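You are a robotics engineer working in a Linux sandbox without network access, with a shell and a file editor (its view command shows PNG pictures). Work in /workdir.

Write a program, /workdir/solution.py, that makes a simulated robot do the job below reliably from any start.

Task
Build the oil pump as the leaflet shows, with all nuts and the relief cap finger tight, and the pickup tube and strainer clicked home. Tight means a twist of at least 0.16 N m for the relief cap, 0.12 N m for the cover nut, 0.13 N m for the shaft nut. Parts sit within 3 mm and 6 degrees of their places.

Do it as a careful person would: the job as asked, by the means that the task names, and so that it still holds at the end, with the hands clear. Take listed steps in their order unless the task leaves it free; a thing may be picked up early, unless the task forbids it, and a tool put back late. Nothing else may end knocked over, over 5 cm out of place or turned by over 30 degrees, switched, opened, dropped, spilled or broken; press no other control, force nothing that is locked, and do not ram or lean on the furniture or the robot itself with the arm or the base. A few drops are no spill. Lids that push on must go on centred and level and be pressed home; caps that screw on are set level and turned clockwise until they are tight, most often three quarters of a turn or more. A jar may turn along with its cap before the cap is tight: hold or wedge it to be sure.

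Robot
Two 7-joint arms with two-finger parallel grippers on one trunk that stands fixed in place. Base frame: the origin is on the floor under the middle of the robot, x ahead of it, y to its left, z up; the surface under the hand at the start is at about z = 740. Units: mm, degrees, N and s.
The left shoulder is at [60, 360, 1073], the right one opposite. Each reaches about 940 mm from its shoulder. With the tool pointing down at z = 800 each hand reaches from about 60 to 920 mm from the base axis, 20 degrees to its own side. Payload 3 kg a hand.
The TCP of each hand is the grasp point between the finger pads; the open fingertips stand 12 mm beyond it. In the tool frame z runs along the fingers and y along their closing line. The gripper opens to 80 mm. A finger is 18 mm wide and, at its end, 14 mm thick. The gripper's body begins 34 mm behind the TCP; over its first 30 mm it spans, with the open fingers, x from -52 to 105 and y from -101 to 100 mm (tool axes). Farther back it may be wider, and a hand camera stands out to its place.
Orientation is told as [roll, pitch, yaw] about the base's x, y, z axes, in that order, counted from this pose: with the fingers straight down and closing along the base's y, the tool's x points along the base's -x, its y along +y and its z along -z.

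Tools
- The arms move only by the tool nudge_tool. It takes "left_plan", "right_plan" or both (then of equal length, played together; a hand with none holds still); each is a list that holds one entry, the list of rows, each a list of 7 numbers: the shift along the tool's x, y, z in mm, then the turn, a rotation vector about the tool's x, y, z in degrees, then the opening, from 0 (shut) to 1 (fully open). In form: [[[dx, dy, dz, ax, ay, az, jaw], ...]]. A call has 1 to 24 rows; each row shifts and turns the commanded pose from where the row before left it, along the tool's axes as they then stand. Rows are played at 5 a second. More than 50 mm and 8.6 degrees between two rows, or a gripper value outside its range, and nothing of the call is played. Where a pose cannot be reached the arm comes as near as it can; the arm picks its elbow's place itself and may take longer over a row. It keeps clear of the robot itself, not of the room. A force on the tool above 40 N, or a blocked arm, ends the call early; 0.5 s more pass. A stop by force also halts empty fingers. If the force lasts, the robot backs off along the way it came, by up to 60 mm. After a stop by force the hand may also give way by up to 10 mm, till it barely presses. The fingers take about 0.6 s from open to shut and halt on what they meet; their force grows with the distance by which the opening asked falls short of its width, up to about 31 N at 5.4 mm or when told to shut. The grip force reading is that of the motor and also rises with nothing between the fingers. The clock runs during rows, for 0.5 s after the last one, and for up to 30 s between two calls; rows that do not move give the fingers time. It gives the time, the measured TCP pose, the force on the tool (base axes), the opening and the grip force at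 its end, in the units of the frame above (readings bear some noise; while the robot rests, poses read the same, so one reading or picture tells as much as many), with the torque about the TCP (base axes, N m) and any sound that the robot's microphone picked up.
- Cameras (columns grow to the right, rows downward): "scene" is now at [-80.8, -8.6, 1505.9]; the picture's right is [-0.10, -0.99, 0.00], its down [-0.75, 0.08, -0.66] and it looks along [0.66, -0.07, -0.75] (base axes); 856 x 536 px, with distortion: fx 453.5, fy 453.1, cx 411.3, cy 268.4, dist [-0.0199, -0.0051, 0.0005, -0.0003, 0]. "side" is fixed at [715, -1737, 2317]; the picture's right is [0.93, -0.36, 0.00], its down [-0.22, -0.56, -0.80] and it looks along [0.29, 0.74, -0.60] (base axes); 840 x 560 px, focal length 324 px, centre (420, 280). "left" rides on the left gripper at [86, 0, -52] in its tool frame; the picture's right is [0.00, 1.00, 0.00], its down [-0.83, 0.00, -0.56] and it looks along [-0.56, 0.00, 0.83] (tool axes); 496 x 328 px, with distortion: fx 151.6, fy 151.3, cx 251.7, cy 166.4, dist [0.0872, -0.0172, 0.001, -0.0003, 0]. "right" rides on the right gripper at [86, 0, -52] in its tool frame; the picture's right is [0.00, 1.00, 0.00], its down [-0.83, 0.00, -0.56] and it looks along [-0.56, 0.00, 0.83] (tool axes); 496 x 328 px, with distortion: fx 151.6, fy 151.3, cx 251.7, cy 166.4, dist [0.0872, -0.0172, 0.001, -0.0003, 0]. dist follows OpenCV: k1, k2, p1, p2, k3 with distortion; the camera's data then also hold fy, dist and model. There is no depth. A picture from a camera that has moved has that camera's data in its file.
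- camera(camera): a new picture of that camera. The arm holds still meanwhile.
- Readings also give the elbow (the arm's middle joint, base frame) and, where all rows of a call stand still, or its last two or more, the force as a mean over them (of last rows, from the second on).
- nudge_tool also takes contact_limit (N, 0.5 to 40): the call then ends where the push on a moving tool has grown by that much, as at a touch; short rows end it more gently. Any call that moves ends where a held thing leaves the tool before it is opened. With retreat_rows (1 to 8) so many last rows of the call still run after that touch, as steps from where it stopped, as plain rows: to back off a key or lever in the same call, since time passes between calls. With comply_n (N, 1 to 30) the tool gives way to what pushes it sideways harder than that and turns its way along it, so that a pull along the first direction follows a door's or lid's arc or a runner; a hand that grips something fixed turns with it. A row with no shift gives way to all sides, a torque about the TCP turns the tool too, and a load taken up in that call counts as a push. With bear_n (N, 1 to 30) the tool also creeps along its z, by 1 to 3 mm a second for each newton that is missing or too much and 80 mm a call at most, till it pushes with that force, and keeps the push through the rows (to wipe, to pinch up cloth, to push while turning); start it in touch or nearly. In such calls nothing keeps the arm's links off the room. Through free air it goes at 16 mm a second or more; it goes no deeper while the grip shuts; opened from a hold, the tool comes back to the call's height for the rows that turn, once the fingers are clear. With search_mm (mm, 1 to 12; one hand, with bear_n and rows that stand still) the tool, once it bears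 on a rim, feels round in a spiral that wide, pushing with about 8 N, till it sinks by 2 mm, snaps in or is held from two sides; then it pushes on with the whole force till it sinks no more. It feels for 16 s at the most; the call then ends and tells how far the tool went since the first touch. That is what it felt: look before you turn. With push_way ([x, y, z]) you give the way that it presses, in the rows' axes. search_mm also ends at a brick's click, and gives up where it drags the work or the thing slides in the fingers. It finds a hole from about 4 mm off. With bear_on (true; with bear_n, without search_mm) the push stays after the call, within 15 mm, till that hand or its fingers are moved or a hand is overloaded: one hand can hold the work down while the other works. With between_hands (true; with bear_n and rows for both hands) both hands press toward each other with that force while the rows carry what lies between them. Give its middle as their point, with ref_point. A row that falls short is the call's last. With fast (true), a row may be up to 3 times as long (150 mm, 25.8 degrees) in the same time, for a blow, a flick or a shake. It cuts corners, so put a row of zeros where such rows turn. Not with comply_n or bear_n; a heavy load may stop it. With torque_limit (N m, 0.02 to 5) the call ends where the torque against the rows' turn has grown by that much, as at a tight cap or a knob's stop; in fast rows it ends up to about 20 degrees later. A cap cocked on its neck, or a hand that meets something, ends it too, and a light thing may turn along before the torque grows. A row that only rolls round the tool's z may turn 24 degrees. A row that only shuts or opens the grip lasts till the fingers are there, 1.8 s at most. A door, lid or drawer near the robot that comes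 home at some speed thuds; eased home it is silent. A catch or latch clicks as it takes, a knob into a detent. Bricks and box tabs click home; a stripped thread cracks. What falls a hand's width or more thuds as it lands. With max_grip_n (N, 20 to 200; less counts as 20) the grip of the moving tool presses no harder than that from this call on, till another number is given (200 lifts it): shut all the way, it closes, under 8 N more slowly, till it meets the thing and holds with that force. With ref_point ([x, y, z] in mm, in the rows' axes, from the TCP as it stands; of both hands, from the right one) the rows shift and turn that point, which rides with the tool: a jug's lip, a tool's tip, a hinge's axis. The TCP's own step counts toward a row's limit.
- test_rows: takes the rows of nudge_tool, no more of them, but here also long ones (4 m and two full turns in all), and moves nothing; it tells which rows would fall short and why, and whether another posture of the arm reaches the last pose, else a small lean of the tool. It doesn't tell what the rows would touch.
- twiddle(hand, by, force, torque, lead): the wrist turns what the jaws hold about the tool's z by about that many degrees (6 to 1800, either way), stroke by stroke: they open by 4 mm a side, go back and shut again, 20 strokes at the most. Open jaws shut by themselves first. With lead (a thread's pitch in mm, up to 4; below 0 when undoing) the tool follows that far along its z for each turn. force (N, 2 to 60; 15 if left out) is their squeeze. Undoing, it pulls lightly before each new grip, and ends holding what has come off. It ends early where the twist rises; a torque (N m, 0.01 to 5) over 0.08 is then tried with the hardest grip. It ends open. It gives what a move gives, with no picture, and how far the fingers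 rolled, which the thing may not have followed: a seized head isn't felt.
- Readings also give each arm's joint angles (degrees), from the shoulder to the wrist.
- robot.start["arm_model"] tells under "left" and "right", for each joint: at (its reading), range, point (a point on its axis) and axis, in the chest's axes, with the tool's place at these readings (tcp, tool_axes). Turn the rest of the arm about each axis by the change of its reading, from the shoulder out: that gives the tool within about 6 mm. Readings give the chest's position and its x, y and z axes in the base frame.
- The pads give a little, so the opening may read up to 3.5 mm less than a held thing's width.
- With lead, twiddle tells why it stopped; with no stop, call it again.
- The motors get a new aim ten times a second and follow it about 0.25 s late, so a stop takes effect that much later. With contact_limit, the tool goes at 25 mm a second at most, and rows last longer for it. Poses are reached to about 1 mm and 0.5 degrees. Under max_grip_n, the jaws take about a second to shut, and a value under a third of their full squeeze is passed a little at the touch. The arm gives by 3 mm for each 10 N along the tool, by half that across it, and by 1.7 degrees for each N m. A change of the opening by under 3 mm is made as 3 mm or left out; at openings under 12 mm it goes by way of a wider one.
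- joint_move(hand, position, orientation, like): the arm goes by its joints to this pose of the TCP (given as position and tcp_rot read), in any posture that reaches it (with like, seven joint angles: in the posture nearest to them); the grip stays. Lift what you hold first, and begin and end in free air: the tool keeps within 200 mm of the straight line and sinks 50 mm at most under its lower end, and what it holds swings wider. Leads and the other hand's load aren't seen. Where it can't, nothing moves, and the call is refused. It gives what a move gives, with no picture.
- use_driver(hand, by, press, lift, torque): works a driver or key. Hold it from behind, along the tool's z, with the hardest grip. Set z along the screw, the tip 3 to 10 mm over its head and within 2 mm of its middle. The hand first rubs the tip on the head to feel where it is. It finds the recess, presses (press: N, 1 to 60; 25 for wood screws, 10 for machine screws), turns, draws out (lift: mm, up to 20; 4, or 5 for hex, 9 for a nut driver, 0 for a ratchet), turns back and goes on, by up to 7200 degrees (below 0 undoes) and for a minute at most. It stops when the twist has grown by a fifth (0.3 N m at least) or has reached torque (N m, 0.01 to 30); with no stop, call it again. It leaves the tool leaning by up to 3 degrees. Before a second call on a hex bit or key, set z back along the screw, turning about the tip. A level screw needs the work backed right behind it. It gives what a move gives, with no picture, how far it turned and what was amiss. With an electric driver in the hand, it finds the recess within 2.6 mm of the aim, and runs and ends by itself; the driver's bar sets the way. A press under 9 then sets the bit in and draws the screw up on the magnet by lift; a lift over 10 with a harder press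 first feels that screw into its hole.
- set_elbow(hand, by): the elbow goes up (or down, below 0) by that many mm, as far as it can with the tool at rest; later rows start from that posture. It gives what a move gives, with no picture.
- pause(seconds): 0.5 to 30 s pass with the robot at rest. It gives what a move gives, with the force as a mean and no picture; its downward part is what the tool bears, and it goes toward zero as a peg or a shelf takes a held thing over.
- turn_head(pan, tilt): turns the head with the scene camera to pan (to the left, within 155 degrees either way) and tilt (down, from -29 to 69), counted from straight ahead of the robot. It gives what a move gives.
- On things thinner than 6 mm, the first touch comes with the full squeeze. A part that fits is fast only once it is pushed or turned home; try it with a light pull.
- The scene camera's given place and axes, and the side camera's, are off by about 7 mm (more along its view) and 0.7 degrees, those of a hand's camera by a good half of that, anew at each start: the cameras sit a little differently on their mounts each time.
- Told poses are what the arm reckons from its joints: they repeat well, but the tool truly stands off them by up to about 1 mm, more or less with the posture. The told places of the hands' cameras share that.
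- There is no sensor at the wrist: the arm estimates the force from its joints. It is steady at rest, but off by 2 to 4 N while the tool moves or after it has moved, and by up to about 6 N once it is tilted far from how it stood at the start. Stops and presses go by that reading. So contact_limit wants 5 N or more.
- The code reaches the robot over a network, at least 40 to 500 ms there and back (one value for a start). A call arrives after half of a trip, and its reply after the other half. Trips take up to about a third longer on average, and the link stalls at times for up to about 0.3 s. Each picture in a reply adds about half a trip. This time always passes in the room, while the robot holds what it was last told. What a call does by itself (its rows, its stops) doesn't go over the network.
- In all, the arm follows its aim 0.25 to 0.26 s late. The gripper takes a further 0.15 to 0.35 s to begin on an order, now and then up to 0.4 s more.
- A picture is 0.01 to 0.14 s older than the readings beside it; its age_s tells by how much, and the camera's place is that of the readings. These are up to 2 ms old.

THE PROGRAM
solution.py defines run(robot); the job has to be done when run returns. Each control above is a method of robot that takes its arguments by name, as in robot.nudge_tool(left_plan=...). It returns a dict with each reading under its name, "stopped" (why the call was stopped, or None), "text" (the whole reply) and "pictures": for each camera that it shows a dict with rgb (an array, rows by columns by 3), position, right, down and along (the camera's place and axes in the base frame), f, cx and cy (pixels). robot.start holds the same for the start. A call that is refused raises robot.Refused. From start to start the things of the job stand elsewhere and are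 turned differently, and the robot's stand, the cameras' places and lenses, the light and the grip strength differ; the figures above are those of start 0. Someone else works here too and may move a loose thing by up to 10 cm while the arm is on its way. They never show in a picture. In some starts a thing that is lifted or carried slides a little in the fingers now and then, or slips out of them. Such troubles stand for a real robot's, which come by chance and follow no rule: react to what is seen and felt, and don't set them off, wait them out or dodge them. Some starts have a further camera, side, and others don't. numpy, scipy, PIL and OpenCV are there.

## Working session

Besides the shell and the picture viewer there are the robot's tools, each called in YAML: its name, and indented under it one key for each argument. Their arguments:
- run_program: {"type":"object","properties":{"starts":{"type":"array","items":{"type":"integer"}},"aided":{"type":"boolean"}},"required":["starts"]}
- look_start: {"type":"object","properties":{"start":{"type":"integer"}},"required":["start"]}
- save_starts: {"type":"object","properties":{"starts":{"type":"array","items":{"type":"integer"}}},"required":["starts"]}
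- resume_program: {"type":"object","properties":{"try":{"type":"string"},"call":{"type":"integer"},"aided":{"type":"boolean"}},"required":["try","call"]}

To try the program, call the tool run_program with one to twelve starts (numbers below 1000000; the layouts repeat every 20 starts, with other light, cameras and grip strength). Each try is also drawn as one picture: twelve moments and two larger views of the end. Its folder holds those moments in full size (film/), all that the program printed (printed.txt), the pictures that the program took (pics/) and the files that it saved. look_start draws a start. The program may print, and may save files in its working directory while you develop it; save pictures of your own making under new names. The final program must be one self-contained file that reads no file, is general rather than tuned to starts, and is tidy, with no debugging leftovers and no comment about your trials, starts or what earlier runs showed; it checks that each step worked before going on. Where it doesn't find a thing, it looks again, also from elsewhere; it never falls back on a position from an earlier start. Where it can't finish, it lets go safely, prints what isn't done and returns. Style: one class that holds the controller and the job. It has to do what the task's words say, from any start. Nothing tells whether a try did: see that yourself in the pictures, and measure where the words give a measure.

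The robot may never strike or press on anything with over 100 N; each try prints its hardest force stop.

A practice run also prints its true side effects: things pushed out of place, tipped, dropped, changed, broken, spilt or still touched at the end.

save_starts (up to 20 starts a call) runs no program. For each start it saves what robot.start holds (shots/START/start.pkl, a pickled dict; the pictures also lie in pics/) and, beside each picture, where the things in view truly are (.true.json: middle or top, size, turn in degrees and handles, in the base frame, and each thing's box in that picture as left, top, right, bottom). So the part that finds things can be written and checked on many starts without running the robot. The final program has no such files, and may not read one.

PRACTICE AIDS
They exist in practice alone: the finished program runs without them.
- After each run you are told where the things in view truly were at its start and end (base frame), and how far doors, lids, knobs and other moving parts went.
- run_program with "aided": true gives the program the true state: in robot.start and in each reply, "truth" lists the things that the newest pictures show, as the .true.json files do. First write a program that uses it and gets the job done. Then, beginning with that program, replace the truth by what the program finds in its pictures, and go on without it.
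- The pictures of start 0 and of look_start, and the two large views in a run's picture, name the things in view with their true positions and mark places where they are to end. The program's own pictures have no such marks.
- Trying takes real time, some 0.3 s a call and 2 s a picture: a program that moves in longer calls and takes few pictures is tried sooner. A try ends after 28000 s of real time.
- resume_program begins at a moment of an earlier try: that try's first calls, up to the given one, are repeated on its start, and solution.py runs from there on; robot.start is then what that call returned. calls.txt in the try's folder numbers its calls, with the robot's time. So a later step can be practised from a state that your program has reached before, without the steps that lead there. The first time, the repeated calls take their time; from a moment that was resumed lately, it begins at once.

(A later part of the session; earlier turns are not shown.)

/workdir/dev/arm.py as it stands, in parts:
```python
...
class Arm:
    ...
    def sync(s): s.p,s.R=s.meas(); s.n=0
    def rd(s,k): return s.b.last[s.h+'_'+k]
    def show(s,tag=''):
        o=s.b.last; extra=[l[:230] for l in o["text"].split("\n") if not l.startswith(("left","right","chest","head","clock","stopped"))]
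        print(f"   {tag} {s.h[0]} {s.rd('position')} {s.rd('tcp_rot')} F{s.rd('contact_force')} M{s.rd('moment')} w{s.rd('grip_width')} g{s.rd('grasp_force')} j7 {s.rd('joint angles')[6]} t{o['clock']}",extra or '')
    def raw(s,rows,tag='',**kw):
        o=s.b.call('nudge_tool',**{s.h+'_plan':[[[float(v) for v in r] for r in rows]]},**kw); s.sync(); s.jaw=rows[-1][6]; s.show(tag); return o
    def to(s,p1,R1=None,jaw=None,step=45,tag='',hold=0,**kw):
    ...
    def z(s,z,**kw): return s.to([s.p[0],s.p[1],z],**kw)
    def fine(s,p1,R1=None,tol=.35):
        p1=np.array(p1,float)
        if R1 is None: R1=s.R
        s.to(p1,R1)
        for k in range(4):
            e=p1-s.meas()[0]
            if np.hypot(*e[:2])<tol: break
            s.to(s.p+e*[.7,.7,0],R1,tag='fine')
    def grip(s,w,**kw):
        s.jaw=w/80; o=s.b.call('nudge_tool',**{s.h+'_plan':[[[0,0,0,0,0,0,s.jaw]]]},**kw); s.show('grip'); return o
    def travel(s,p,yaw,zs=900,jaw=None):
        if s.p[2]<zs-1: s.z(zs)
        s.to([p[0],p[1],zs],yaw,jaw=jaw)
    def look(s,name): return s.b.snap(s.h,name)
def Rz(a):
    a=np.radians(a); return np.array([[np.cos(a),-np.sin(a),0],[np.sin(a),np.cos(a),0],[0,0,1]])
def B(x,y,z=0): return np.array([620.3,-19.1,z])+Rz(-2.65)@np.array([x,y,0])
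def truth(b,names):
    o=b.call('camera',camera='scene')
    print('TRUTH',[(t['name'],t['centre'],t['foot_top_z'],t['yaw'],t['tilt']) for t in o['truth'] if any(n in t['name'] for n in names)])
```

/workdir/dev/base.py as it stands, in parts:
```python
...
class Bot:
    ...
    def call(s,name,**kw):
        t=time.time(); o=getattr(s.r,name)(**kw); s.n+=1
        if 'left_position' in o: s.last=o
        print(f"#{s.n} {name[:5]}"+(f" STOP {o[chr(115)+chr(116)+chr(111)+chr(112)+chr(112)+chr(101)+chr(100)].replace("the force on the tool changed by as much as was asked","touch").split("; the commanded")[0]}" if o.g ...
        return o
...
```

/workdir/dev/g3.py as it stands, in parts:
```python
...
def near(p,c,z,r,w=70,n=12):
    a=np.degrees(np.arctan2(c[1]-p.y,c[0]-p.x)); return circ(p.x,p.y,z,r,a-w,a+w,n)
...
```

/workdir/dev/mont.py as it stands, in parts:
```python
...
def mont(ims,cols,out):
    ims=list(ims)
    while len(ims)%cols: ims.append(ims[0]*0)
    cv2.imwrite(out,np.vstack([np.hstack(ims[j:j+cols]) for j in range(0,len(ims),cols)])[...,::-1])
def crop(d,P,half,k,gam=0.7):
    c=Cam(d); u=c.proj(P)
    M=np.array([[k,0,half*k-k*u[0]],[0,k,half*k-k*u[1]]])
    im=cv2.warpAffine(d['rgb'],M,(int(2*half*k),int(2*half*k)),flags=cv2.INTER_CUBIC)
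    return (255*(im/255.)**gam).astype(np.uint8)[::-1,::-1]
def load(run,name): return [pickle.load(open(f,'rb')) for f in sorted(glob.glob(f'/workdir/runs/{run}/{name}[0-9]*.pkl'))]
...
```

```bash
cd /workdir; sed "s/\['stops so far[^]]*\]//" runs/006_start0/printed.txt | grep -v "camer$\|fine" | cut -c1-260 | head -60; python3 -c "
import sys; sys.path.insert(0,'dev')
from fit import *
r='006_start0'
def ld(n): return pickle.load(open(f'runs/{r}/{n}.pkl','rb'))
L=[]
for n in 'l0 l1 l2 p0 p1 p2 p3 p5 r0 r1 r2 c2'.split():
    d=ld(n); L.append(crop(d,d['tcp'][0]+[0,0,-15],100,2))
mont(L,4,'v/a.png')
"
```

```text
['stopped', 'text', 'clock', 'left_position', 'left_tcp_rot', 'left_contact_force', 'left_moment', 'left_grip_width', 'left_grasp_force', 'left_joint angles', 'left_elbow', 'right_position', 'right_tcp_rot', 'right_contact_force', 'right_moment', 'right_grip_w
#1 pause #2 nudge     l [637.3, -20.6, 900.4] [-0.1, 0.1, -2.6] F[1.9, 0.7, -0.5] M[-0.09, 0.22, 0.01] w30.4 g0.2 j7 33.8 t86.5 
#3 nudge     l [680.0, 82.2, 900.8] [0.1, 0.0, 29.1] F[-0.2, 0.4, 0.6] M[-0.04, -0.03, 0.16] w30.4 g0.0 j7 53.3 t87.8 
#4 nudge     l [680.6, 83.8, 849.7] [0.2, -0.1, 28.9] F[0.5, 1.5, 1.9] M[-0.16, 0.04, 0.2] w30.4 g0.0 j7 53.1 t88.8 
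#6 nudge     l [680.4, 82.6, 820.3] [0.2, -0.1, 28.9] F[1.4, 0.4, 2.4] M[-0.11, 0.07, -0.03] w30.4 g0.0 j7 53.2 t90.4 
#7 nudge    grip l [680.1, 82.7, 820.0] [0.2, 0.0, 28.9] F[1.3, 0.6, 2.7] M[-0.09, 0.14, 0.05] w10.9 g31.1 j7 53.2 t91.6 
#9 nudge     l [679.6, 82.6, 919.5] [0.3, 0.0, 28.9] F[0.6, 0.6, -3.2] M[-0.04, 0.03, 0.07] w10.9 g31.6 j7 53.2 t92.9 
#10 nudge     l [603.0, -18.4, 919.9] [-0.1, -0.1, 1.0] F[0.1, 0.7, -0.4] M[0.07, -0.08, 0.03] w10.9 g31.5 j7 38.6 t94.3 
#11 nudge     l [603.0, -18.5, 867.4] [-0.1, -0.1, 1.0] F[0.4, 1.8, 0.0] M[-0.1, 0.05, 0.15] w10.9 g31.1 j7 39.0 t95.3 
#13 nudge STOP stopped in row 21 (left hand): touch    insert l [603.3, -18.2, 824.9] [-0.1, 0.0, 1.0] F[1.2, 1.5, -1.2] M[-0.09, 0.07, 0.14] w10.9 g31.2 j7 39.3 t100.3 
#15 nudge    grip l [603.5, -18.3, 825.1] [-0.1, 0.0, 0.7] F[1.1, 1.6, 1.5] M[-0.11, 0.04, 0.17] w21.8 g0.1 j7 39.0 t101.6 
#16 nudge     l [603.2, -18.2, 899.6] [-0.1, 0.0, 0.7] F[1.7, 0.9, 0.8] M[-0.04, 0.09, -0.03] w21.8 g0.0 j7 38.4 t102.6 
TRUTH [('oil pump body', [644.0, -20.0, 772.0], [740.0, 803.0], -3.0, 0), ('long-shaft gear', [603.0, -18.0, 795.0], [745.0, 845.0], 1.0, 0), ('short-shaft gear', [638.0, -20.0, 778.0], [745.0, 811.0], 48.0, 0), ('shaft nut', [506.0, -271.0, 745.0], [740.0, 75
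#18 nudge     l [594.1, 74.4, 900.6] [-0.1, -0.1, 0.0] F[1.1, 0.4, 1.6] M[0.1, 0.03, 0.14] w29.9 g0.0 j7 30.2 t104.0 
#19 nudge     l [594.1, 74.8, 830.0] [0.0, 0.1, 0.1] F[1.3, -0.6, 2.4] M[0.07, 0.03, 0.04] w29.9 g0.1 j7 31.2 t104.9 
#21 nudge STOP stopped in row 1 (left hand): the force on the tool passed its limit at 40 N (the readings are from after the stop)     l [597.1, 73.0, 810.3] [-0.6, -0.1, 0.0] F[1.1, 0.4, 0.2] M[0.0, 0.07, 0.09] w29.9 g0.0 j7 30.8 t106.1 
#25 nudge STOP stopped in row 1 (left hand): the force on the tool passed its limit at 40 N (the readings are from after the stop)     l [599.8, 71.0, 806.4] [-3.0, -1.6, -0.5] F[0.6, 1.3, 0.6] M[-0.12, 0.11, 0.06] w29.9 g0.1 j7 28.8 t108.8 
#26 nudge    grip l [599.3, 71.8, 807.2] [-2.4, -1.6, -0.3] F[1.0, 1.1, 1.6] M[-0.17, 0.08, 0.11] w0.0 g24.2 j7 29.6 t110.0 
#28 nudge     l [599.1, 71.3, 899.6] [-2.2, -1.7, -0.4] F[2.3, 0.9, -0.2] M[-0.03, 0.21, 0.04] w0.0 g24.5 j7 28.9 t111.3 
#29 nudge     l [719.0, -22.5, 900.2] [0.3, 0.0, -2.6] F[0.7, 0.8, 0.8] M[-0.04, 0.06, -0.04] w0.0 g23.8 j7 30.1 t112.7 
#30 nudge     l [718.5, -23.5, 826.0] [0.2, -0.2, -2.5] F[0.7, 1.1, 1.0] M[-0.13, 0.01, 0.06] w0.0 g24.5 j7 30.3 t113.8 
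#33 nudge STOP stopped in row 16 (left hand): touch    insert l [717.9, -23.4, 802.4] [0.2, -0.1, -2.5] F[0.9, 1.8, 2.1] M[-0.09, 0.2, 0.22] w0.0 g24.4 j7 30.4 t117.9 
#34 nudge     l [717.9, -23.8, 803.6] [0.2, -0.2, -2.5] F[1.5, 1.0, 0.2] M[-0.09, 0.17, 0.12] w0.0 g24.7 j7 30.4 t118.7 
#35 nudge    grip l [717.9, -23.8, 803.5] [0.2, -0.2, -2.5] F[1.7, 0.8, 0.2] M[-0.06, 0.2, 0.13] w23.9 g0.0 j7 30.4 t120.1 
#37 nudge     l [718.2, -23.1, 878.5] [0.2, -0.1, -2.6] F[2.3, 0.8, 0.1] M[-0.09, 0.13, 0.03] w23.9 g0.0 j7 30.2 t121.2 
TRUTH [('oil pump body', [644.0, -20.0, 772.0], [740.0, 803.0], -3.0, 0), ('relief plunger', [650.0, 83.0, 753.0], [740.0, 766.0], -65.0, 0), ('relief spring', [533.0, 302.0, 758.0], [740.0, 776.0], 26.0, 0), ('relief cap', [545.0, 399.0, 755.0], [740.0, 771.0
#39 nudge     l [718.6, -23.2, 900.0] [0.2, -0.2, -2.5] F[1.9, 1.0, 0.2] M[-0.05, 0.17, 0.09] w23.9 g0.1 j7 30.1 t122.1 
#40 nudge     l [534.0, 300.5, 900.9] [0.0, 0.2, 0.3] F[0.6, 0.5, 1.5] M[-0.08, 0.16, 0.03] w29.9 g0.1 j7 7.5 t125.3 
#41 nudge     l [532.7, 302.0, 800.8] [0.0, 0.2, 0.2] F[1.5, 1.3, 1.8] M[-0.14, 0.2, 0.14] w29.9 g0.1 j7 7.4 t127.2 
#42 nudge     l [532.2, 301.9, 778.0] [0.0, 0.3, 0.2] F[1.2, 0.8, 2.4] M[-0.05, 0.21, 0.14] w29.9 g0.1 j7 7.5 t128.0 
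#43 nudge    grip l [532.2, 302.0, 778.4] [0.0, 0.3, 0.2] F[1.2, 1.1, 2.5] M[-0.06, 0.21, 0.13] w13.5 g31.0 j7 7.5 t129.4 
#45 nudge     l [532.1, 302.3, 900.9] [0.0, 0.3, 0.2] F[2.0, 0.6, 1.1] M[-0.04, 0.11, 0.05] w13.5 g30.9 j7 7.2 t130.7 
#46 nudge     l [718.3, -24.2, 900.2] [0.2, 0.3, -2.5] F[1.1, 1.9, 1.8] M[-0.22, 0.07, 0.0] w13.5 g30.8 j7 30.3 t133.1 
#47 nudge     l [717.8, -23.9, 833.3] [0.0, 0.2, -2.5] F[1.3, 0.8, 0.6] M[-0.07, 0.13, 0.13] w13.5 g31.1 j7 30.4 t134.1 
#53 nudge STOP stopped in row 18 (left hand): touch    insert l [717.9, -23.4, 802.4] [0.1, 0.3, -2.5] F[1.5, 0.6, 2.5] M[-0.11, 0.09, 0.09] w13.5 g30.9 j7 30.4 t141.6 
#54 nudge     l [717.8, -23.5, 803.5] [0.1, 0.3, -2.5] F[1.2, 0.7, 2.2] M[-0.1, 0.13, -0.01] w13.5 g30.3 j7 30.4 t142.4 
#55 nudge    grip l [717.8, -23.5, 803.4] [0.1, 0.3, -2.5] F[1.2, 0.7, 2.4] M[-0.09, 0.16, 0.0] w23.7 g0.1 j7 30.4 t143.6 
#57 nudge     l [717.8, -23.4, 880.2] [0.0, 0.2, -2.5] F[0.9, 1.0, -1.7] M[-0.02, 0.02, 0.06] w23.7 g0.1 j7 30.2 t144.7 
TRUTH [('oil pump body', [644.0, -20.0, 772.0], [740.0, 803.0], -3.0, 0), ('relief plunger', [650.0, 83.0, 753.0], [740.0, 766.0], -65.0, 0), ('relief spring', [718.0, -23.0, 762.0], [744.0, 780.0], 23.0, 0), ('relief cap', [545.0, 399.0, 755.0], [740.0, 771.0
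#60 nudge     l [717.8, -23.3, 899.5] [0.1, 0.3, -2.5] F[1.8, 2.0, -0.7] M[-0.19, 0.13, 0.05] w23.7 g0.0 j7 30.1 t145.8 
#61 nudge     l [545.5, 398.6, 899.2] [-0.3, -0.2, 12.1] F[1.7, -0.1, 0.4] M[0.05, 0.04, 0.13] w49.7 g0.0 j7 6.4 t148.6 
#62 nudge     l [545.9, 399.0, 794.7] [0.0, 0.1, 12.0] F[0.3, 0.7, 1.3] M[-0.1, -0.01, 0.15] w49.7 g0.2 j7 4.9 t149.8 
#67 nudge     l [544.5, 397.8, 761.6] [0.0, 0.1, 12.1] F[1.9, 0.4, 1.5] M[-0.17, 0.16, 0.01] w49.7 g0.1 j7 4.5 t153.9 
#68 nudge    grip l [544.4, 397.9, 761.6] [0.0, 0.0, 12.1] F[1.8, 0.4, 1.8] M[-0.18, 0.14, 0.04] w29.6 g31.0 j7 4.4 t155.6 
#70 nudge     l [543.8, 398.2, 899.1] [0.0, 0.1, 12.0] F[2.8, 0.9, 0.0] M[-0.11, 0.27, 0.04] w29.6 g31.1 j7 6.9 t157.1 
#71 nudge     l [717.8, -23.6, 899.4] [0.1, -0.1, 59.9] F[0.6, 1.3, 0.0] M[-0.12, 0.07, 0.14] w29.6 g30.8 j7 89.7 t160.2 
#72 nudge     l [718.0, -23.2, 835.2] [0.0, -0.1, 59.9] F[0.8, 0.8, 0.8] M[-0.12, 0.04, 0.12] w29.6 g31.0 j7 89.6 t161.2 
#75 nudge STOP stopped in row 19 (left hand): touch    insert l [717.7, -23.7, 808.0] [0.1, -0.2, 59.9] F[0.7, 1.1, 1.3] M[-0.08, 0.12, 0.17] w29.6 g31.2 j7 89.6 t166.6 
TRUTH [('oil pump body', [644.0, -20.0, 772.0], [740.0, 803.0], -3.0, 0), ('relief plunger', [650.0, 83.0, 753.0], [740.0, 766.0], -65.0, 0), ('relief cap', [718.0, -23.0, 802.0], [786.0, 817.0], 31.0, 0)]
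```

View /workdir/v/a.png

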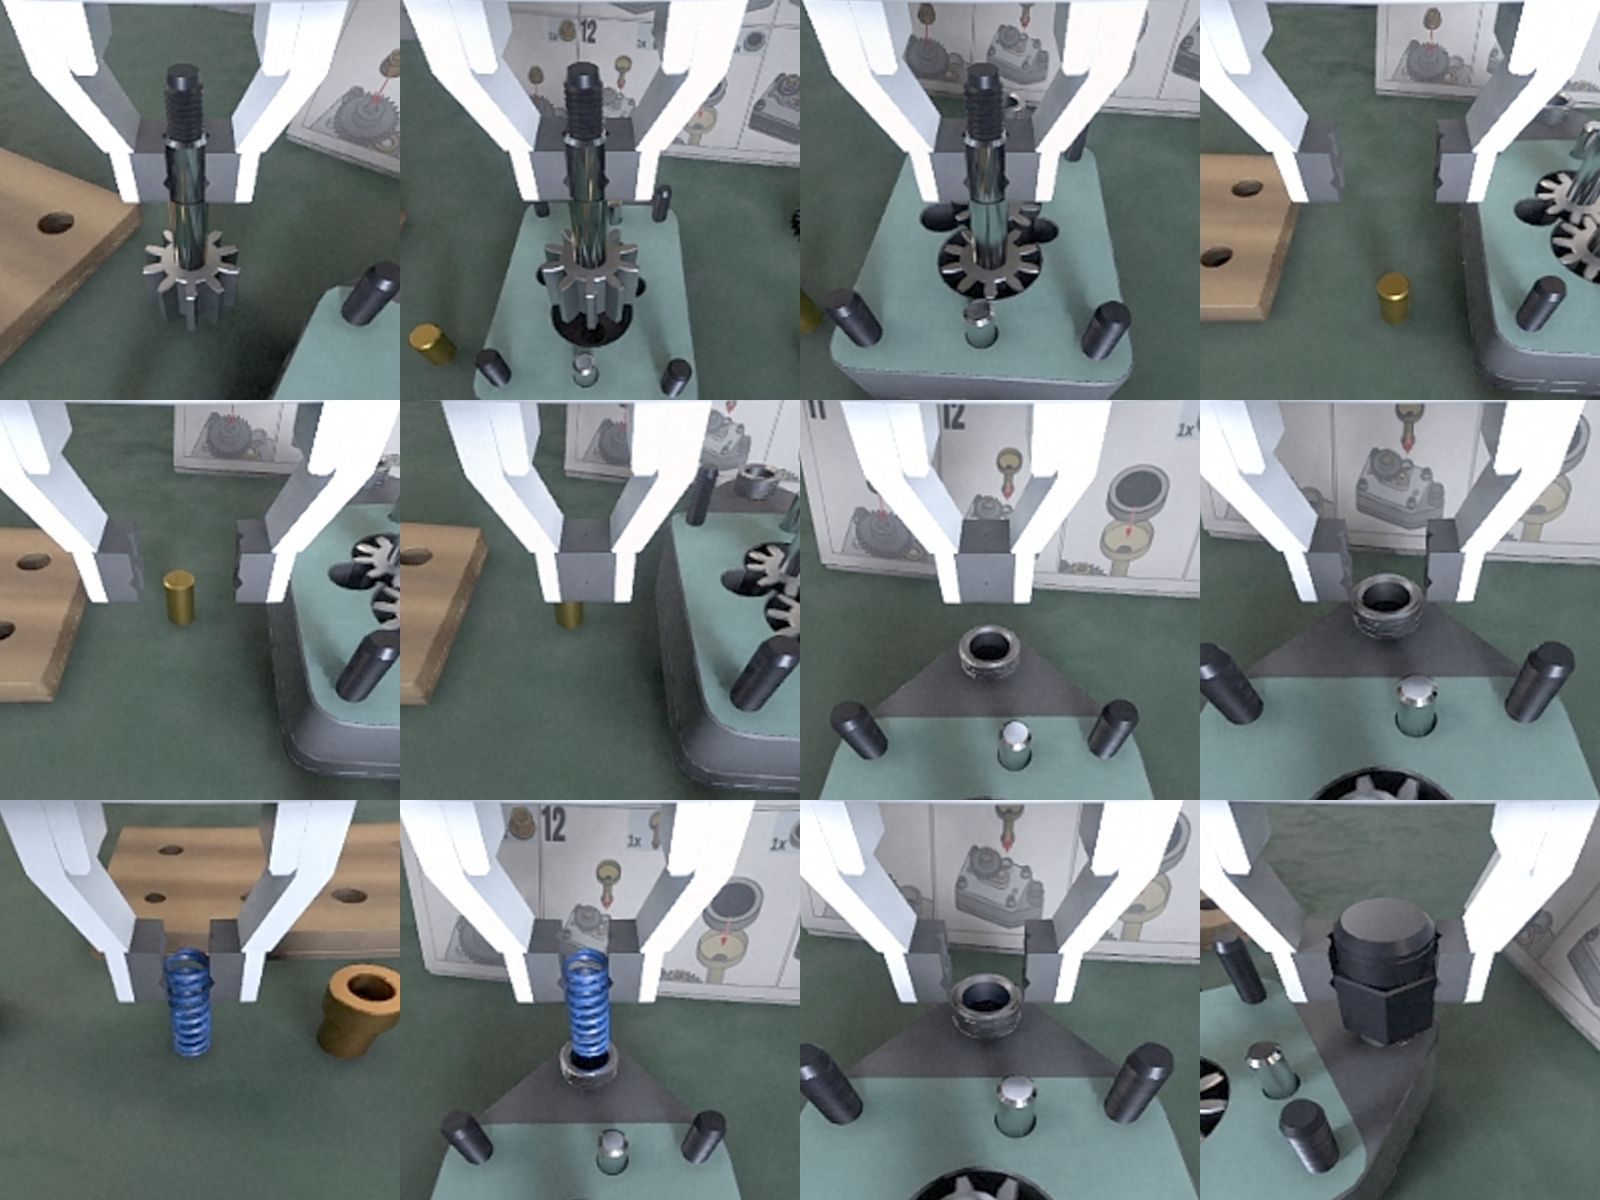

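```bash
cd /workdir
python3 - <<'EOF'
import re
s=open('dev/base.py').read()
s=re.sub(r'        print\(f"#\{s.n\}.*\n','',s)
open('dev/base.py','w').write(s)
s=open('dev/arm.py').read()
s=s.replace('''    def show(s,tag=''):
''','''    def show(s,tag=''):
        if tag in('','fine') and not s.b.last['stopped']: return
        tag=f"#{s.b.n} {tag} "+(s.b.last['stopped'] or '').replace("the force on the tool changed by as much as was asked","touch").split("; the commanded")[0]
''').replace('"stopped"))','"stopped","stops so"))')
s+='''
def where(b,name,near=None):
    o=b.call('camera',camera='scene'); T=[t for t in o['truth'] if t['name']==name]
    t=min(T,key=lambda t:np.hypot(t['centre'][0]-near[0],t['centre'][1]-near[1])); print('at',name,t['centre'],t['yaw']); return np.array(t['centre'][:2]),t['yaw']
def tw(A,tag='twiddle',**kw):
    o=A.b.call('twiddle',hand=A.h,**kw); A.sync(); A.jaw=A.rd('grip_width')/80; A.show(tag); return o
'''
open('dev/arm.py','w').write(s)
EOF
head -3 runs/006_start0/calls.txt; sed -n 90,96p runs/006_start0/calls.txt
cat > dev/e6.py <<'EOF'
def run(robot):
    b=Bot(robot); b.call('pause',seconds=.5); L=Arm(b,'left'); R=Arm(b,'right')
    p,_=where(b,'relief plunger',[594,75])
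    L.travel(p,-80,jaw=30/80); L.fine([*p,790]); L.z(771); L.grip(0); L.look('p2')
    L.travel(B(98,0),-2.65); L.fine(B(98,0,826)); L.look('p3')
    L.to([*L.p[:2],795],step=2,contact_limit=8,tag='insert'); L.z(L.p[2]+1); L.grip(24); L.look('p5'); L.z(880); truth(b,['relief','body'])
    p,_=where(b,'relief spring',[533,302])
    L.travel(p,0,jaw=30/80); L.fine([*p,800]); L.z(778); L.grip(0); L.look('r0')
    L.travel(B(98,0),-92.65+90); L.fine(B(98,0,833)); L.look('r1')
    L.to([*L.p[:2],795],step=2,contact_limit=6,tag='insert'); L.z(L.p[2]+1); L.grip(24); L.look('r2'); L.z(880); truth(b,['relief','body'])
    p,y=where(b,'relief cap',[545,399])
    L.travel(p,y+30,jaw=50/80); L.fine([*p,795]); L.z(762); L.grip(0); L.look('c0')
    L.travel(B(98,0),60); L.fine(B(98,0,840)); L.look('c1')
    L.to([*L.p[:2],795],step=1.5,contact_limit=6,tag='insert'); L.look('c2'); truth(b,['relief','body'])
    print('ready',b.n)
    for k in range(4):
        L.raw([[0,0,0,0,0,10,0]]*3,bear_n=6,torque_limit=.3,tag='turn')
    truth(b,['relief','body'])
    for k in range(3):
        tw(L,by=360,force=30,torque=.3,lead=1.5); truth(b,['relief','body']); L.look(f'c{3+k}')
EOF
cat dev/base.py dev/arm.py dev/e6.py > solution.py
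```

```text
1 2.2 s nudge_tool
2 4.0 s nudge_tool
3 5.8 s nudge_tool
90 100.3 s nudge_tool
91 100.4 s camera
92 101.6 s nudge_tool
93 102.6 s nudge_tool
94 102.7 s camera
95 104.0 s nudge_tool
96 104.9 s nudge_tool
```

resume_program:
  try: "runs/006_start0"
  call: 94
  aided: true

```text
start 0: the program ran to its end; ended at 252 s after 75 calls; force stops 0; side effects: none; picture: runs/007_start0/film.png
truly, at the start (base frame, mm): oil pump body middle [644.0, -20.0, 772.0], turned -3.0 degrees; dowel middle [624.0, 322.0, 765.0], turned -90.0 degrees; dowel middle [624.0, 272.0, 765.0], turned -90.0 degrees; long-shaft gear middle [680.0, 83.0, 790.0], turned 29.0 degrees; short-shaft gear middle [807.0, 189.0, 773.0], turned 51.0 degrees; relief plunger middle [594.0, 75.0, 753.0], turned -53.0 degrees; relief spring middle [533.0, 302.0, 758.0], turned 26.0 degrees; pump cover middle [629.0, -358.0, 752.0], turned 2.0 degrees; flanged bush middle [534.0, 242.0, 752.0], turned -78.0 degrees; flanged bush middle [495.0, 15.0, 752.0], turned 108.0 degrees; drive gear middle [705.0, -209.0, 750.0], turned -137.0 degrees; relief cap middle [545.0, 399.0, 755.0], turned -17.0 degrees; cover nut middle [500.0, -319.0, 745.0], turned 27.0 degrees; cover nut middle [427.0, -238.0, 745.0], turned 17.0 degrees; cover nut middle [579.0, -154.0, 745.0], turned 108.0 degrees; cover nut middle [730.0, -409.0, 745.0], turned -167.0 degrees
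truly, at the end (base frame, mm): oil pump body middle [644.0, -20.0, 772.0], turned -3.0 degrees; dowel middle [674.0, -30.0, 775.0], turned -93.0 degrees; dowel middle [567.0, -16.0, 775.0], turned -92.0 degrees; long-shaft gear middle [603.0, -18.0, 795.0], turned 1.0 degrees; short-shaft gear middle [639.0, -20.0, 778.0], turned 48.0 degrees; relief plunger middle [650.0, 82.0, 753.0], turned -31.0 degrees; pump cover middle [629.0, -358.0, 752.0], turned 2.0 degrees; flanged bush middle [534.0, 242.0, 752.0], turned -78.0 degrees; flanged bush middle [495.0, 15.0, 752.0], turned 108.0 degrees; drive gear middle [705.0, -209.0, 750.0], turned -137.0 degrees; relief cap middle [718.0, -23.0, 797.0], turned -90.0 degrees; cover nut middle [500.0, -319.0, 745.0], turned 27.0 degrees; cover nut middle [427.0, -238.0, 745.0], turned 17.0 degrees; cover nut middle [579.0, -154.0, 745.0], turned 108.0 degrees; cover nut middle [730.0, -409.0, 745.0], turned -167.0 degrees; shaft nut middle [506.0, -271.0, 745.0], turned 149.0 degrees
, 766.0], -31.0, 0), ('relief spring', [718.0, -24.0, 762.0], [744.0, 780.0], 23.0, 0), ('relief cap', [545.0, 399.0, 755.0], [740.0, 771.0], -17.0, 0)]
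at relief cap [545.0, 399.0, 755.0] -17.0
   #49 grip  l [544.1, 398.4, 761.7] [-0.1, 0.0, 13.0] F[1.7, 1.4, 1.1] M[-0.19, 0.22, 0.11] w29.6 g31.2 j7 4.3 t155.3 
   #59 insert stopped in row 23 (left hand): touch l [717.5, -24.0, 808.2] [0.0, -0.1, 60.1] F[-0.2, 0.4, 1.3] M[0.02, 0.01, 0.13] w29.6 g31.2 j7 89.4 t169.0 
TRUTH [('oil pump body', [644.0, -20.0, 772.0], [740.0, 803.0], -3.0, 0), ('relief plunger', [650.0, 82.0, 753.0], [740.0, 766.0], -31.0, 0), ('relief cap', [718.0, -23.0, 802.0], [786.0, 818.0], 30.0, 0)]
ready 61
   #62 turn  l [717.1, -23.6, 808.1] [0.1, -0.1, 30.2] F[-4.4, 2.7, 5.5] M[-0.09, 0.03, 0.17] w29.6 g31.3 j7 61.9 t170.5 
   #63 turn  l [716.8, -22.8, 808.0] [0.1, -0.1, -0.1] F[-4.5, 2.5, 5.8] M[-0.01, 0.06, 0.05] w29.6 g31.3 j7 33.8 t171.7 
   #64 turn  l [717.0, -22.3, 807.8] [0.1, -0.1, -30.2] F[-4.0, 3.5, 3.4] M[0.02, 0.04, 0.12] w29.6 g31.0 j7 6.0 t172.9 
   #65 turn  l [717.6, -21.8, 807.8] [0.1, 0.0, -59.9] F[-4.0, 5.7, 5.7] M[-0.02, 0.21, 0.13] w29.6 g30.5 j7 -21.7 t174.1 
TRUTH [('oil pump body', [644.0, -20.0, 772.0], [740.0, 803.0], -3.0, 0), ('relief plunger', [650.0, 82.0, 753.0], [740.0, 766.0], -31.0, 0), ('relief cap', [718.0, -23.0, 801.0], [786.0, 817.0], -90.0, 0)]
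   #67 twiddle  l [718.2, -22.7, 807.3] [-0.1, -0.1, 119.7] F[1.1, 1.4, 0.6] M[-0.05, 0.05, -0.04] w45.5 g0.0 j7 -193.2 t193.9 ['fingers rolled: 360.0', 'strokes: 3']
TRUTH [('oil pump body', [644.0, -20.0, 772.0], [740.0, 803.0], -3.0, 0), ('relief plunger', [650.0, 82.0, 753.0], [740.0, 766.0], -31.0, 0), ('relief cap', [718.0, -23.0, 800.0], [784.0, 815.0], -90.0, 0)]
   #70 twiddle  l [718.0, -23.0, 805.7] [-0.5, 0.1, 119.8] F[0.9, 0.4, 0.3] M[0.05, 0.16, 0.11] w45.5 g0.0 j7 -193.8 t222.6 ['fingers rolled: 360.0', 'strokes: 3']
TRUTH [('oil pump body', [644.0, -20.0, 772.0], [740.0, 803.0], -3.0, 0), ('relief plunger', [650.0, 82.0, 753.0], [740.0, 766.0], -31.0, 0), ('relief cap', [718.0, -23.0, 798.0], [783.0, 814.0], -90.0, 0)]
   #73 twiddle  l [718.4, -23.2, 804.5] [-0.2, 0.2, 119.9] F[1.1, 0.0, 1.2] M[0.07, 0.08, 0.15] w45.5 g0.1 j7 -194.3 t251.3 ['fingers rolled: 360.0', 'strokes: 3']
TRUTH [('oil pump body', [644.0, -20.0, 772.0], [740.0, 803.0], -3.0, 0), ('relief plunger', [650.0, 82.0, 753.0], [740.0, 766.0], -31.0, 0), ('relief cap', [718.0, -23.0, 797.0], [781.0, 812.0], -90.0, 0)]
```

```bash
cd /workdir; head -14 runs/007_start0/printed.txt | cut -c1-260; python3 -c "
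import sys; sys.path.insert(0,'dev')
from fit import *
r='007_start0'
def ld(n): return pickle.load(open(f'runs/{r}/{n}.pkl','rb'))
L=[]
for n in 'p2 p3 r2 c5'.split():
    d=ld(n); L.append(crop(d,d['tcp'][0]+[0,0,-15],150,1.33))
mont(L,4,'v/a.png')
"; sed -n 94,104p runs/007_start0/calls.txt
```

```text
at relief plunger [594.0, 75.0, 753.0] -53.0
   #10 grip  l [594.1, 75.4, 770.9] [0.1, -0.1, -80.1] F[0.6, -0.4, 1.2] M[0.03, 0.02, 0.13] w0.0 g24.4 j7 -40.0 t113.1 
   #17 insert stopped in row 16 (left hand): touch l [717.9, -22.9, 802.3] [0.1, 0.0, -2.8] F[1.3, 0.7, 1.0] M[-0.03, 0.05, 0.12] w0.0 g24.1 j7 29.6 t122.8 
   #19 grip  l [717.9, -22.9, 803.6] [0.1, 0.0, -2.8] F[1.4, 0.5, 0.6] M[-0.01, 0.05, 0.02] w23.9 g0.1 j7 29.6 t124.9 
TRUTH [('oil pump body', [644.0, -20.0, 772.0], [740.0, 803.0], -3.0, 0), ('relief plunger', [650.0, 82.0, 753.0], [740.0, 766.0], -31.0, 0), ('relief spring', [533.0, 302.0, 758.0], [740.0, 776.0], 26.0, 0), ('relief cap', [545.0, 399.0, 755.0], [740.0, 771.0
at relief spring [533.0, 302.0, 758.0] 26.0
   #32 grip  l [533.5, 302.1, 778.1] [0.0, 0.2, 0.3] F[0.8, 0.3, 1.3] M[-0.03, 0.02, 0.19] w13.5 g31.1 j7 6.8 t135.9 
   #38 insert stopped in row 18 (left hand): touch l [718.4, -23.5, 802.3] [0.1, 0.0, -2.6] F[1.5, 0.7, 2.7] M[0.06, 0.09, 0.07] w13.5 g30.7 j7 29.9 t145.0 
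   #40 grip  l [718.5, -23.8, 803.4] [0.1, 0.0, -2.6] F[1.4, 0.5, 1.6] M[0.04, 0.12, 0.05] w23.4 g0.1 j7 29.9 t146.9 
TRUTH [('oil pump body', [644.0, -20.0, 772.0], [740.0, 803.0], -3.0, 0), ('relief plunger', [650.0, 82.0, 753.0], [740.0, 766.0], -31.0, 0), ('relief spring', [718.0, -24.0, 762.0], [744.0, 780.0], 23.0, 0), ('relief cap', [545.0, 399.0, 755.0], [740.0, 771.0
at relief cap [545.0, 399.0, 755.0] -17.0
   #49 grip  l [544.1, 398.4, 761.7] [-0.1, 0.0, 13.0] F[1.7, 1.4, 1.1] M[-0.19, 0.22, 0.11] w29.6 g31.2 j7 4.3 t155.3 
   #59 insert stopped in row 23 (left hand): touch l [717.5, -24.0, 808.2] [0.0, -0.1, 60.1] F[-0.2, 0.4, 1.3] M[0.02, 0.01, 0.13] w29.6 g31.2 j7 89.4 t169.0 
TRUTH [('oil pump body', [644.0, -20.0, 772.0], [740.0, 803.0], -3.0, 0), ('relief plunger', [650.0, 82.0, 753.0], [740.0, 766.0], -31.0, 0), ('relief cap', [718.0, -23.0, 802.0], [786.0, 818.0], 30.0, 0)]
94 102.7 s camera
95 103.9 s pause
96 104.0 s camera
97 106.8 s nudge_tool
98 108.0 s nudge_tool
99 108.8 s nudge_tool
100 109.6 s nudge_tool
101 110.3 s nudge_tool
102 111.1 s nudge_tool
103 111.9 s nudge_tool
104 113.1 s nudge_tool
```

View /workdir/v/a.png

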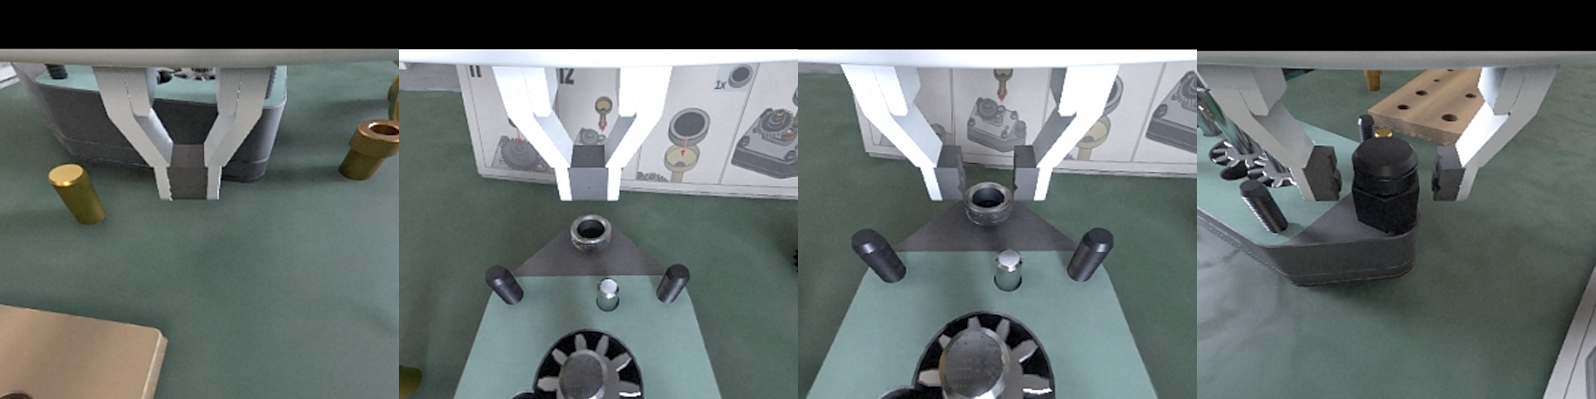

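```bash
cd /workdir
cat >> dev/arm.py <<'EOF'
def pick(A,name,near,z,opening,yaw=None,dyaw=0,zs=900,off=[0,0]):
    b=A.b; p,y=where(b,name,near)
    for k in range(3):
        A.travel(p+Rz(y)[:2,:2]@off,y+dyaw if yaw is None else yaw,jaw=opening/80,zs=zs); A.fine([*(p+Rz(y)[:2,:2]@off),z+25])
        q,y=where(b,name,p)
        if np.hypot(*(q-p))<1.5: break
        p=q
    A.z(z); A.grip(0)
def strokes(A,n,ang,wopen,tq=.3,lead=1.5):
    """hand is open at the stroke's start"""
    m=int(np.ceil(ang/24)); p=A.p.copy(); R=A.R.copy(); j=wopen/80
    for k in range(n):
        o=A.b.call('nudge_tool',**{A.h+'_plan':[[[0,0,0,0,0,0,0]]+[[0,0,0,0,0,ang/m,0]]*m]},torque_limit=tq); A.jaw=0
        A.show(f'stroke{k}')
        if o['stopped']: A.sync(); return True
        dz=lead*ang/360
        A.b.call('nudge_tool',**{A.h+'_plan':[[[0,0,0,0,0,0,j]]+[[0,0,0,0,0,-ang/m,j]]*m+[[0,0,dz,0,0,0,j]]]}); A.jaw=j; A.p=A.p-[0,0,dz]
EOF
cat > dev/e6.py <<'EOF'
def run(robot):
    b=Bot(robot); b.call('pause',seconds=.5); L=Arm(b,'left'); R=Arm(b,'right')
    pick(L,'relief plunger',[594,75],771,30,yaw=-100)
    L.travel(B(98,0),-2.65); L.fine(B(98,0,826)); L.look('p3')
    L.to([*L.p[:2],795],step=2,contact_limit=8,tag='insert'); L.z(L.p[2]+1); L.grip(24); L.look('p5'); L.z(880); truth(b,['relief'])
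    pick(L,'relief spring',[533,302],778,30,yaw=0)
    L.travel(B(98,0),-92.65+90); L.fine(B(98,0,833)); L.look('r1')
    L.to([*L.p[:2],795],step=2,contact_limit=6,tag='insert'); L.z(L.p[2]+1); L.grip(24); L.look('r2'); L.z(880); truth(b,['relief'])
    pick(L,'relief cap',[545,399],762,50,dyaw=30)
    L.travel(B(98,0),60); L.fine(B(98,0,840)); L.look('c1')
    L.to([*L.p[:2],795],step=1.5,contact_limit=6,tag='insert'); L.look('c2'); truth(b,['relief'])
    L.raw([[0,0,0,0,0,0,0]]*3,bear_n=10,tag='bear')
    L.raw([[0,0,0,0,0,20,0]]*6,bear_n=10,torque_limit=.3,tag='turn')
    truth(b,['relief']); L.grip(42); truth(b,['relief'])
    L.to(B(98,0,L.p[2]),0); L.to(L.p,60); L.fine(B(98,0,L.p[2]))
    strokes(L,20,120,42); truth(b,['relief','body'])
    o=b.call('pause',seconds=1); L.show('rest')
    L.grip(42); L.z(900); L.travel([560,400],0)
    R.to([600,-250,950],0)
    # cover: over port and boss
    pick(R,'pump cover',[629,-358],764,78,dyaw=0,off=[15,15]); R.look('k0')
    R.z(800); R.look('k1'); truth(b,['cover']); R.z(900)
    R.travel(B(15,15),-2.65); R.fine(B(15,15,874)); R.look('k2')
    R.z(832); R.fine(B(15,15,830)); R.look('k3')
    R.to([*R.p[:2],798],step=1.5,contact_limit=8,tag='insert'); R.look('k4'); truth(b,['pump'])
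    R.grip(72); R.z(900); truth(b,['pump','dowel','shaft'])
EOF
cat dev/base.py dev/arm.py dev/e6.py > solution.py
```

```text
(no output)
```

resume_program:
  try: "runs/006_start0"
  call: 94
  aided: true

```text
start 0: the program ran to its end; ended at 275 s after 132 calls; force stops 0; side effects: none; picture: runs/008_start0/film.png
truly, at the start (base frame, mm): oil pump body middle [644.0, -20.0, 772.0], turned -3.0 degrees; dowel middle [624.0, 322.0, 765.0], turned -90.0 degrees; dowel middle [624.0, 272.0, 765.0], turned -90.0 degrees; long-shaft gear middle [680.0, 83.0, 790.0], turned 29.0 degrees; short-shaft gear middle [807.0, 189.0, 773.0], turned 51.0 degrees; relief plunger middle [594.0, 75.0, 753.0], turned -53.0 degrees; relief spring middle [533.0, 302.0, 758.0], turned 26.0 degrees; pump cover middle [629.0, -358.0, 752.0], turned 2.0 degrees; flanged bush middle [534.0, 242.0, 752.0], turned -78.0 degrees; flanged bush middle [495.0, 15.0, 752.0], turned 108.0 degrees; drive gear middle [705.0, -209.0, 750.0], turned -137.0 degrees; relief cap middle [545.0, 399.0, 755.0], turned -17.0 degrees; cover nut middle [500.0, -319.0, 745.0], turned 27.0 degrees; cover nut middle [427.0, -238.0, 745.0], turned 17.0 degrees; cover nut middle [579.0, -154.0, 745.0], turned 108.0 degrees; cover nut middle [730.0, -409.0, 745.0], turned -167.0 degrees
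truly, at the end (base frame, mm): oil pump body middle [644.0, -20.0, 772.0], turned -3.0 degrees; dowel middle [674.0, -30.0, 775.0], turned -93.0 degrees; dowel middle [567.0, -16.0, 775.0], turned -93.0 degrees; long-shaft gear middle [603.0, -18.0, 795.0], turned 1.0 degrees; short-shaft gear middle [639.0, -20.0, 778.0], turned 48.0 degrees; pump cover middle [620.0, -19.0, 792.0], turned -3.0 degrees; flanged bush middle [534.0, 242.0, 752.0], turned -78.0 degrees; flanged bush middle [495.0, 15.0, 752.0], turned 108.0 degrees; drive gear middle [705.0, -209.0, 750.0], turned -137.0 degrees; relief cap middle [718.0, -23.0, 796.0], turned 32.0 degrees; cover nut middle [500.0, -319.0, 745.0], turned 27.0 degrees; cover nut middle [427.0, -238.0, 745.0], turned 17.0 degrees; cover nut middle [579.0, -154.0, 745.0], turned 108.0 degrees; cover nut middle [730.0, -409.0, 745.0], turned -167.0 degrees; shaft nut middle [506.0, -271.0, 745.0], turned 149.0 degrees; pickup tube middle [441.0, -72.0, 759.0], turned -80.0 degrees
216.4 
   #92 stroke6  l [717.9, -22.7, 801.6] [0.2, 0.2, -60.0] F[-2.7, 6.0, 2.1] M[0.06, 0.16, 0.15] w29.6 g31.0 j7 -23.6 t221.6 
   #94 stroke7  l [717.8, -22.4, 800.1] [0.0, 0.3, -59.9] F[-4.0, 6.7, 1.1] M[0.16, -0.2, 0.09] w29.6 g31.1 j7 -23.7 t226.6 
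   #96 stroke8  l [717.7, -22.5, 800.5] [0.1, 0.3, -60.0] F[-4.9, 6.0, 1.9] M[0.2, -0.08, 0.17] w29.6 g31.3 j7 -23.9 t231.8 
   #98 stroke9  l [717.9, -22.6, 799.4] [0.1, 0.2, -60.0] F[-1.8, 5.1, 2.7] M[0.05, 0.04, 0.04] w29.6 g30.1 j7 -23.9 t236.8 
   #100 stroke10 stopped in row 6 (left hand): the torque grew by the amount asked l [717.8, -22.5, 798.7] [0.1, 0.2, -58.1] F[1.2, 0.4, 0.1] M[-0.03, 0.12, -0.2] w29.6 g30.9 j7 -22.3 t242.1 
TRUTH [('oil pump body', [644.0, -20.0, 772.0], [740.0, 803.0], -3.0, 0), ('relief spring', [719.0, -23.0, 788.0], [770.0, 806.0], 23.0, 0), ('relief cap', [718.0, -23.0, 796.0], [781.0, 812.0], 32.0, 0)]
   #102 rest  l [717.8, -22.5, 798.7] [0.2, 0.3, -58.1] F[1.5, 0.0, 0.1] M[0.0, 0.08, -0.18] w29.6 g31.0 j7 -22.2 t243.8 
   #103 grip  l [717.8, -22.4, 798.7] [0.2, 0.3, -57.6] F[1.9, 0.5, 0.1] M[-0.02, 0.17, 0.08] w41.6 g0.1 j7 -21.7 t245.0 
at pump cover [629.0, -358.0, 752.0] 2.0
at pump cover [629.0, -358.0, 752.0] 2.0
   #112 grip  r [643.9, -342.6, 764.0] [0.2, -0.1, 2.0] F[0.0, -0.5, 1.7] M[-0.33, 0.04, -0.17] w61.9 g30.6 j7 -10.6 t257.3 
TRUTH [('pump cover', [628.0, -358.0, 788.0], [776.0, 801.0], 2.0, 0), ('cover nut', [500.0, -319.0, 745.0], [740.0, 751.0], 27.0, 0), ('cover nut', [427.0, -238.0, 745.0], [740.0, 751.0], 17.0, 0), ('cover nut', [579.0, -154.0, 745.0], [740.0, 751.0], 108.0, 0)]
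   #127 insert stopped in row 21 (right hand): touch r [637.0, -4.7, 804.7] [-0.1, 0.1, -2.6] F[0.8, -1.0, -0.6] M[0.18, -0.04, 0.21] w61.9 g30.7 j7 29.8 t272.2 
TRUTH [('oil pump body', [644.0, -20.0, 772.0], [740.0, 803.0], -3.0, 0), ('pump cover', [620.0, -19.0, 792.0], [780.0, 804.0], -3.0, 0)]
   #130 grip  r [636.0, -4.6, 804.6] [-0.1, 0.1, -2.6] F[2.4, -1.1, 0.8] M[0.02, 0.17, 0.06] w71.8 g0.0 j7 29.8 t273.5 
TRUTH [('oil pump body', [644.0, -20.0, 772.0], [740.0, 803.0], -3.0, 0), ('dowel', [674.0, -30.0, 775.0], [754.0, 796.0], -93.0, 1), ('dowel', [567.0, -16.0, 775.0], [754.0, 796.0], -93.0, 1), ('long-shaft gear', [603.0, -18.0, 795.0], [745.0, 845.0], 1.0, 0), ('short-shaft gear', [639.0, -20.0, 778.0], [745.0, 811.0], 48.0, 0), ('pump cover', [620.0, -19.0, 792.0], [780.0, 804.0], -3.0, 0), ('shaft nut', [506.0, -271.0, 745.0], [740.0, 751.0], 149.0, 0)]
```

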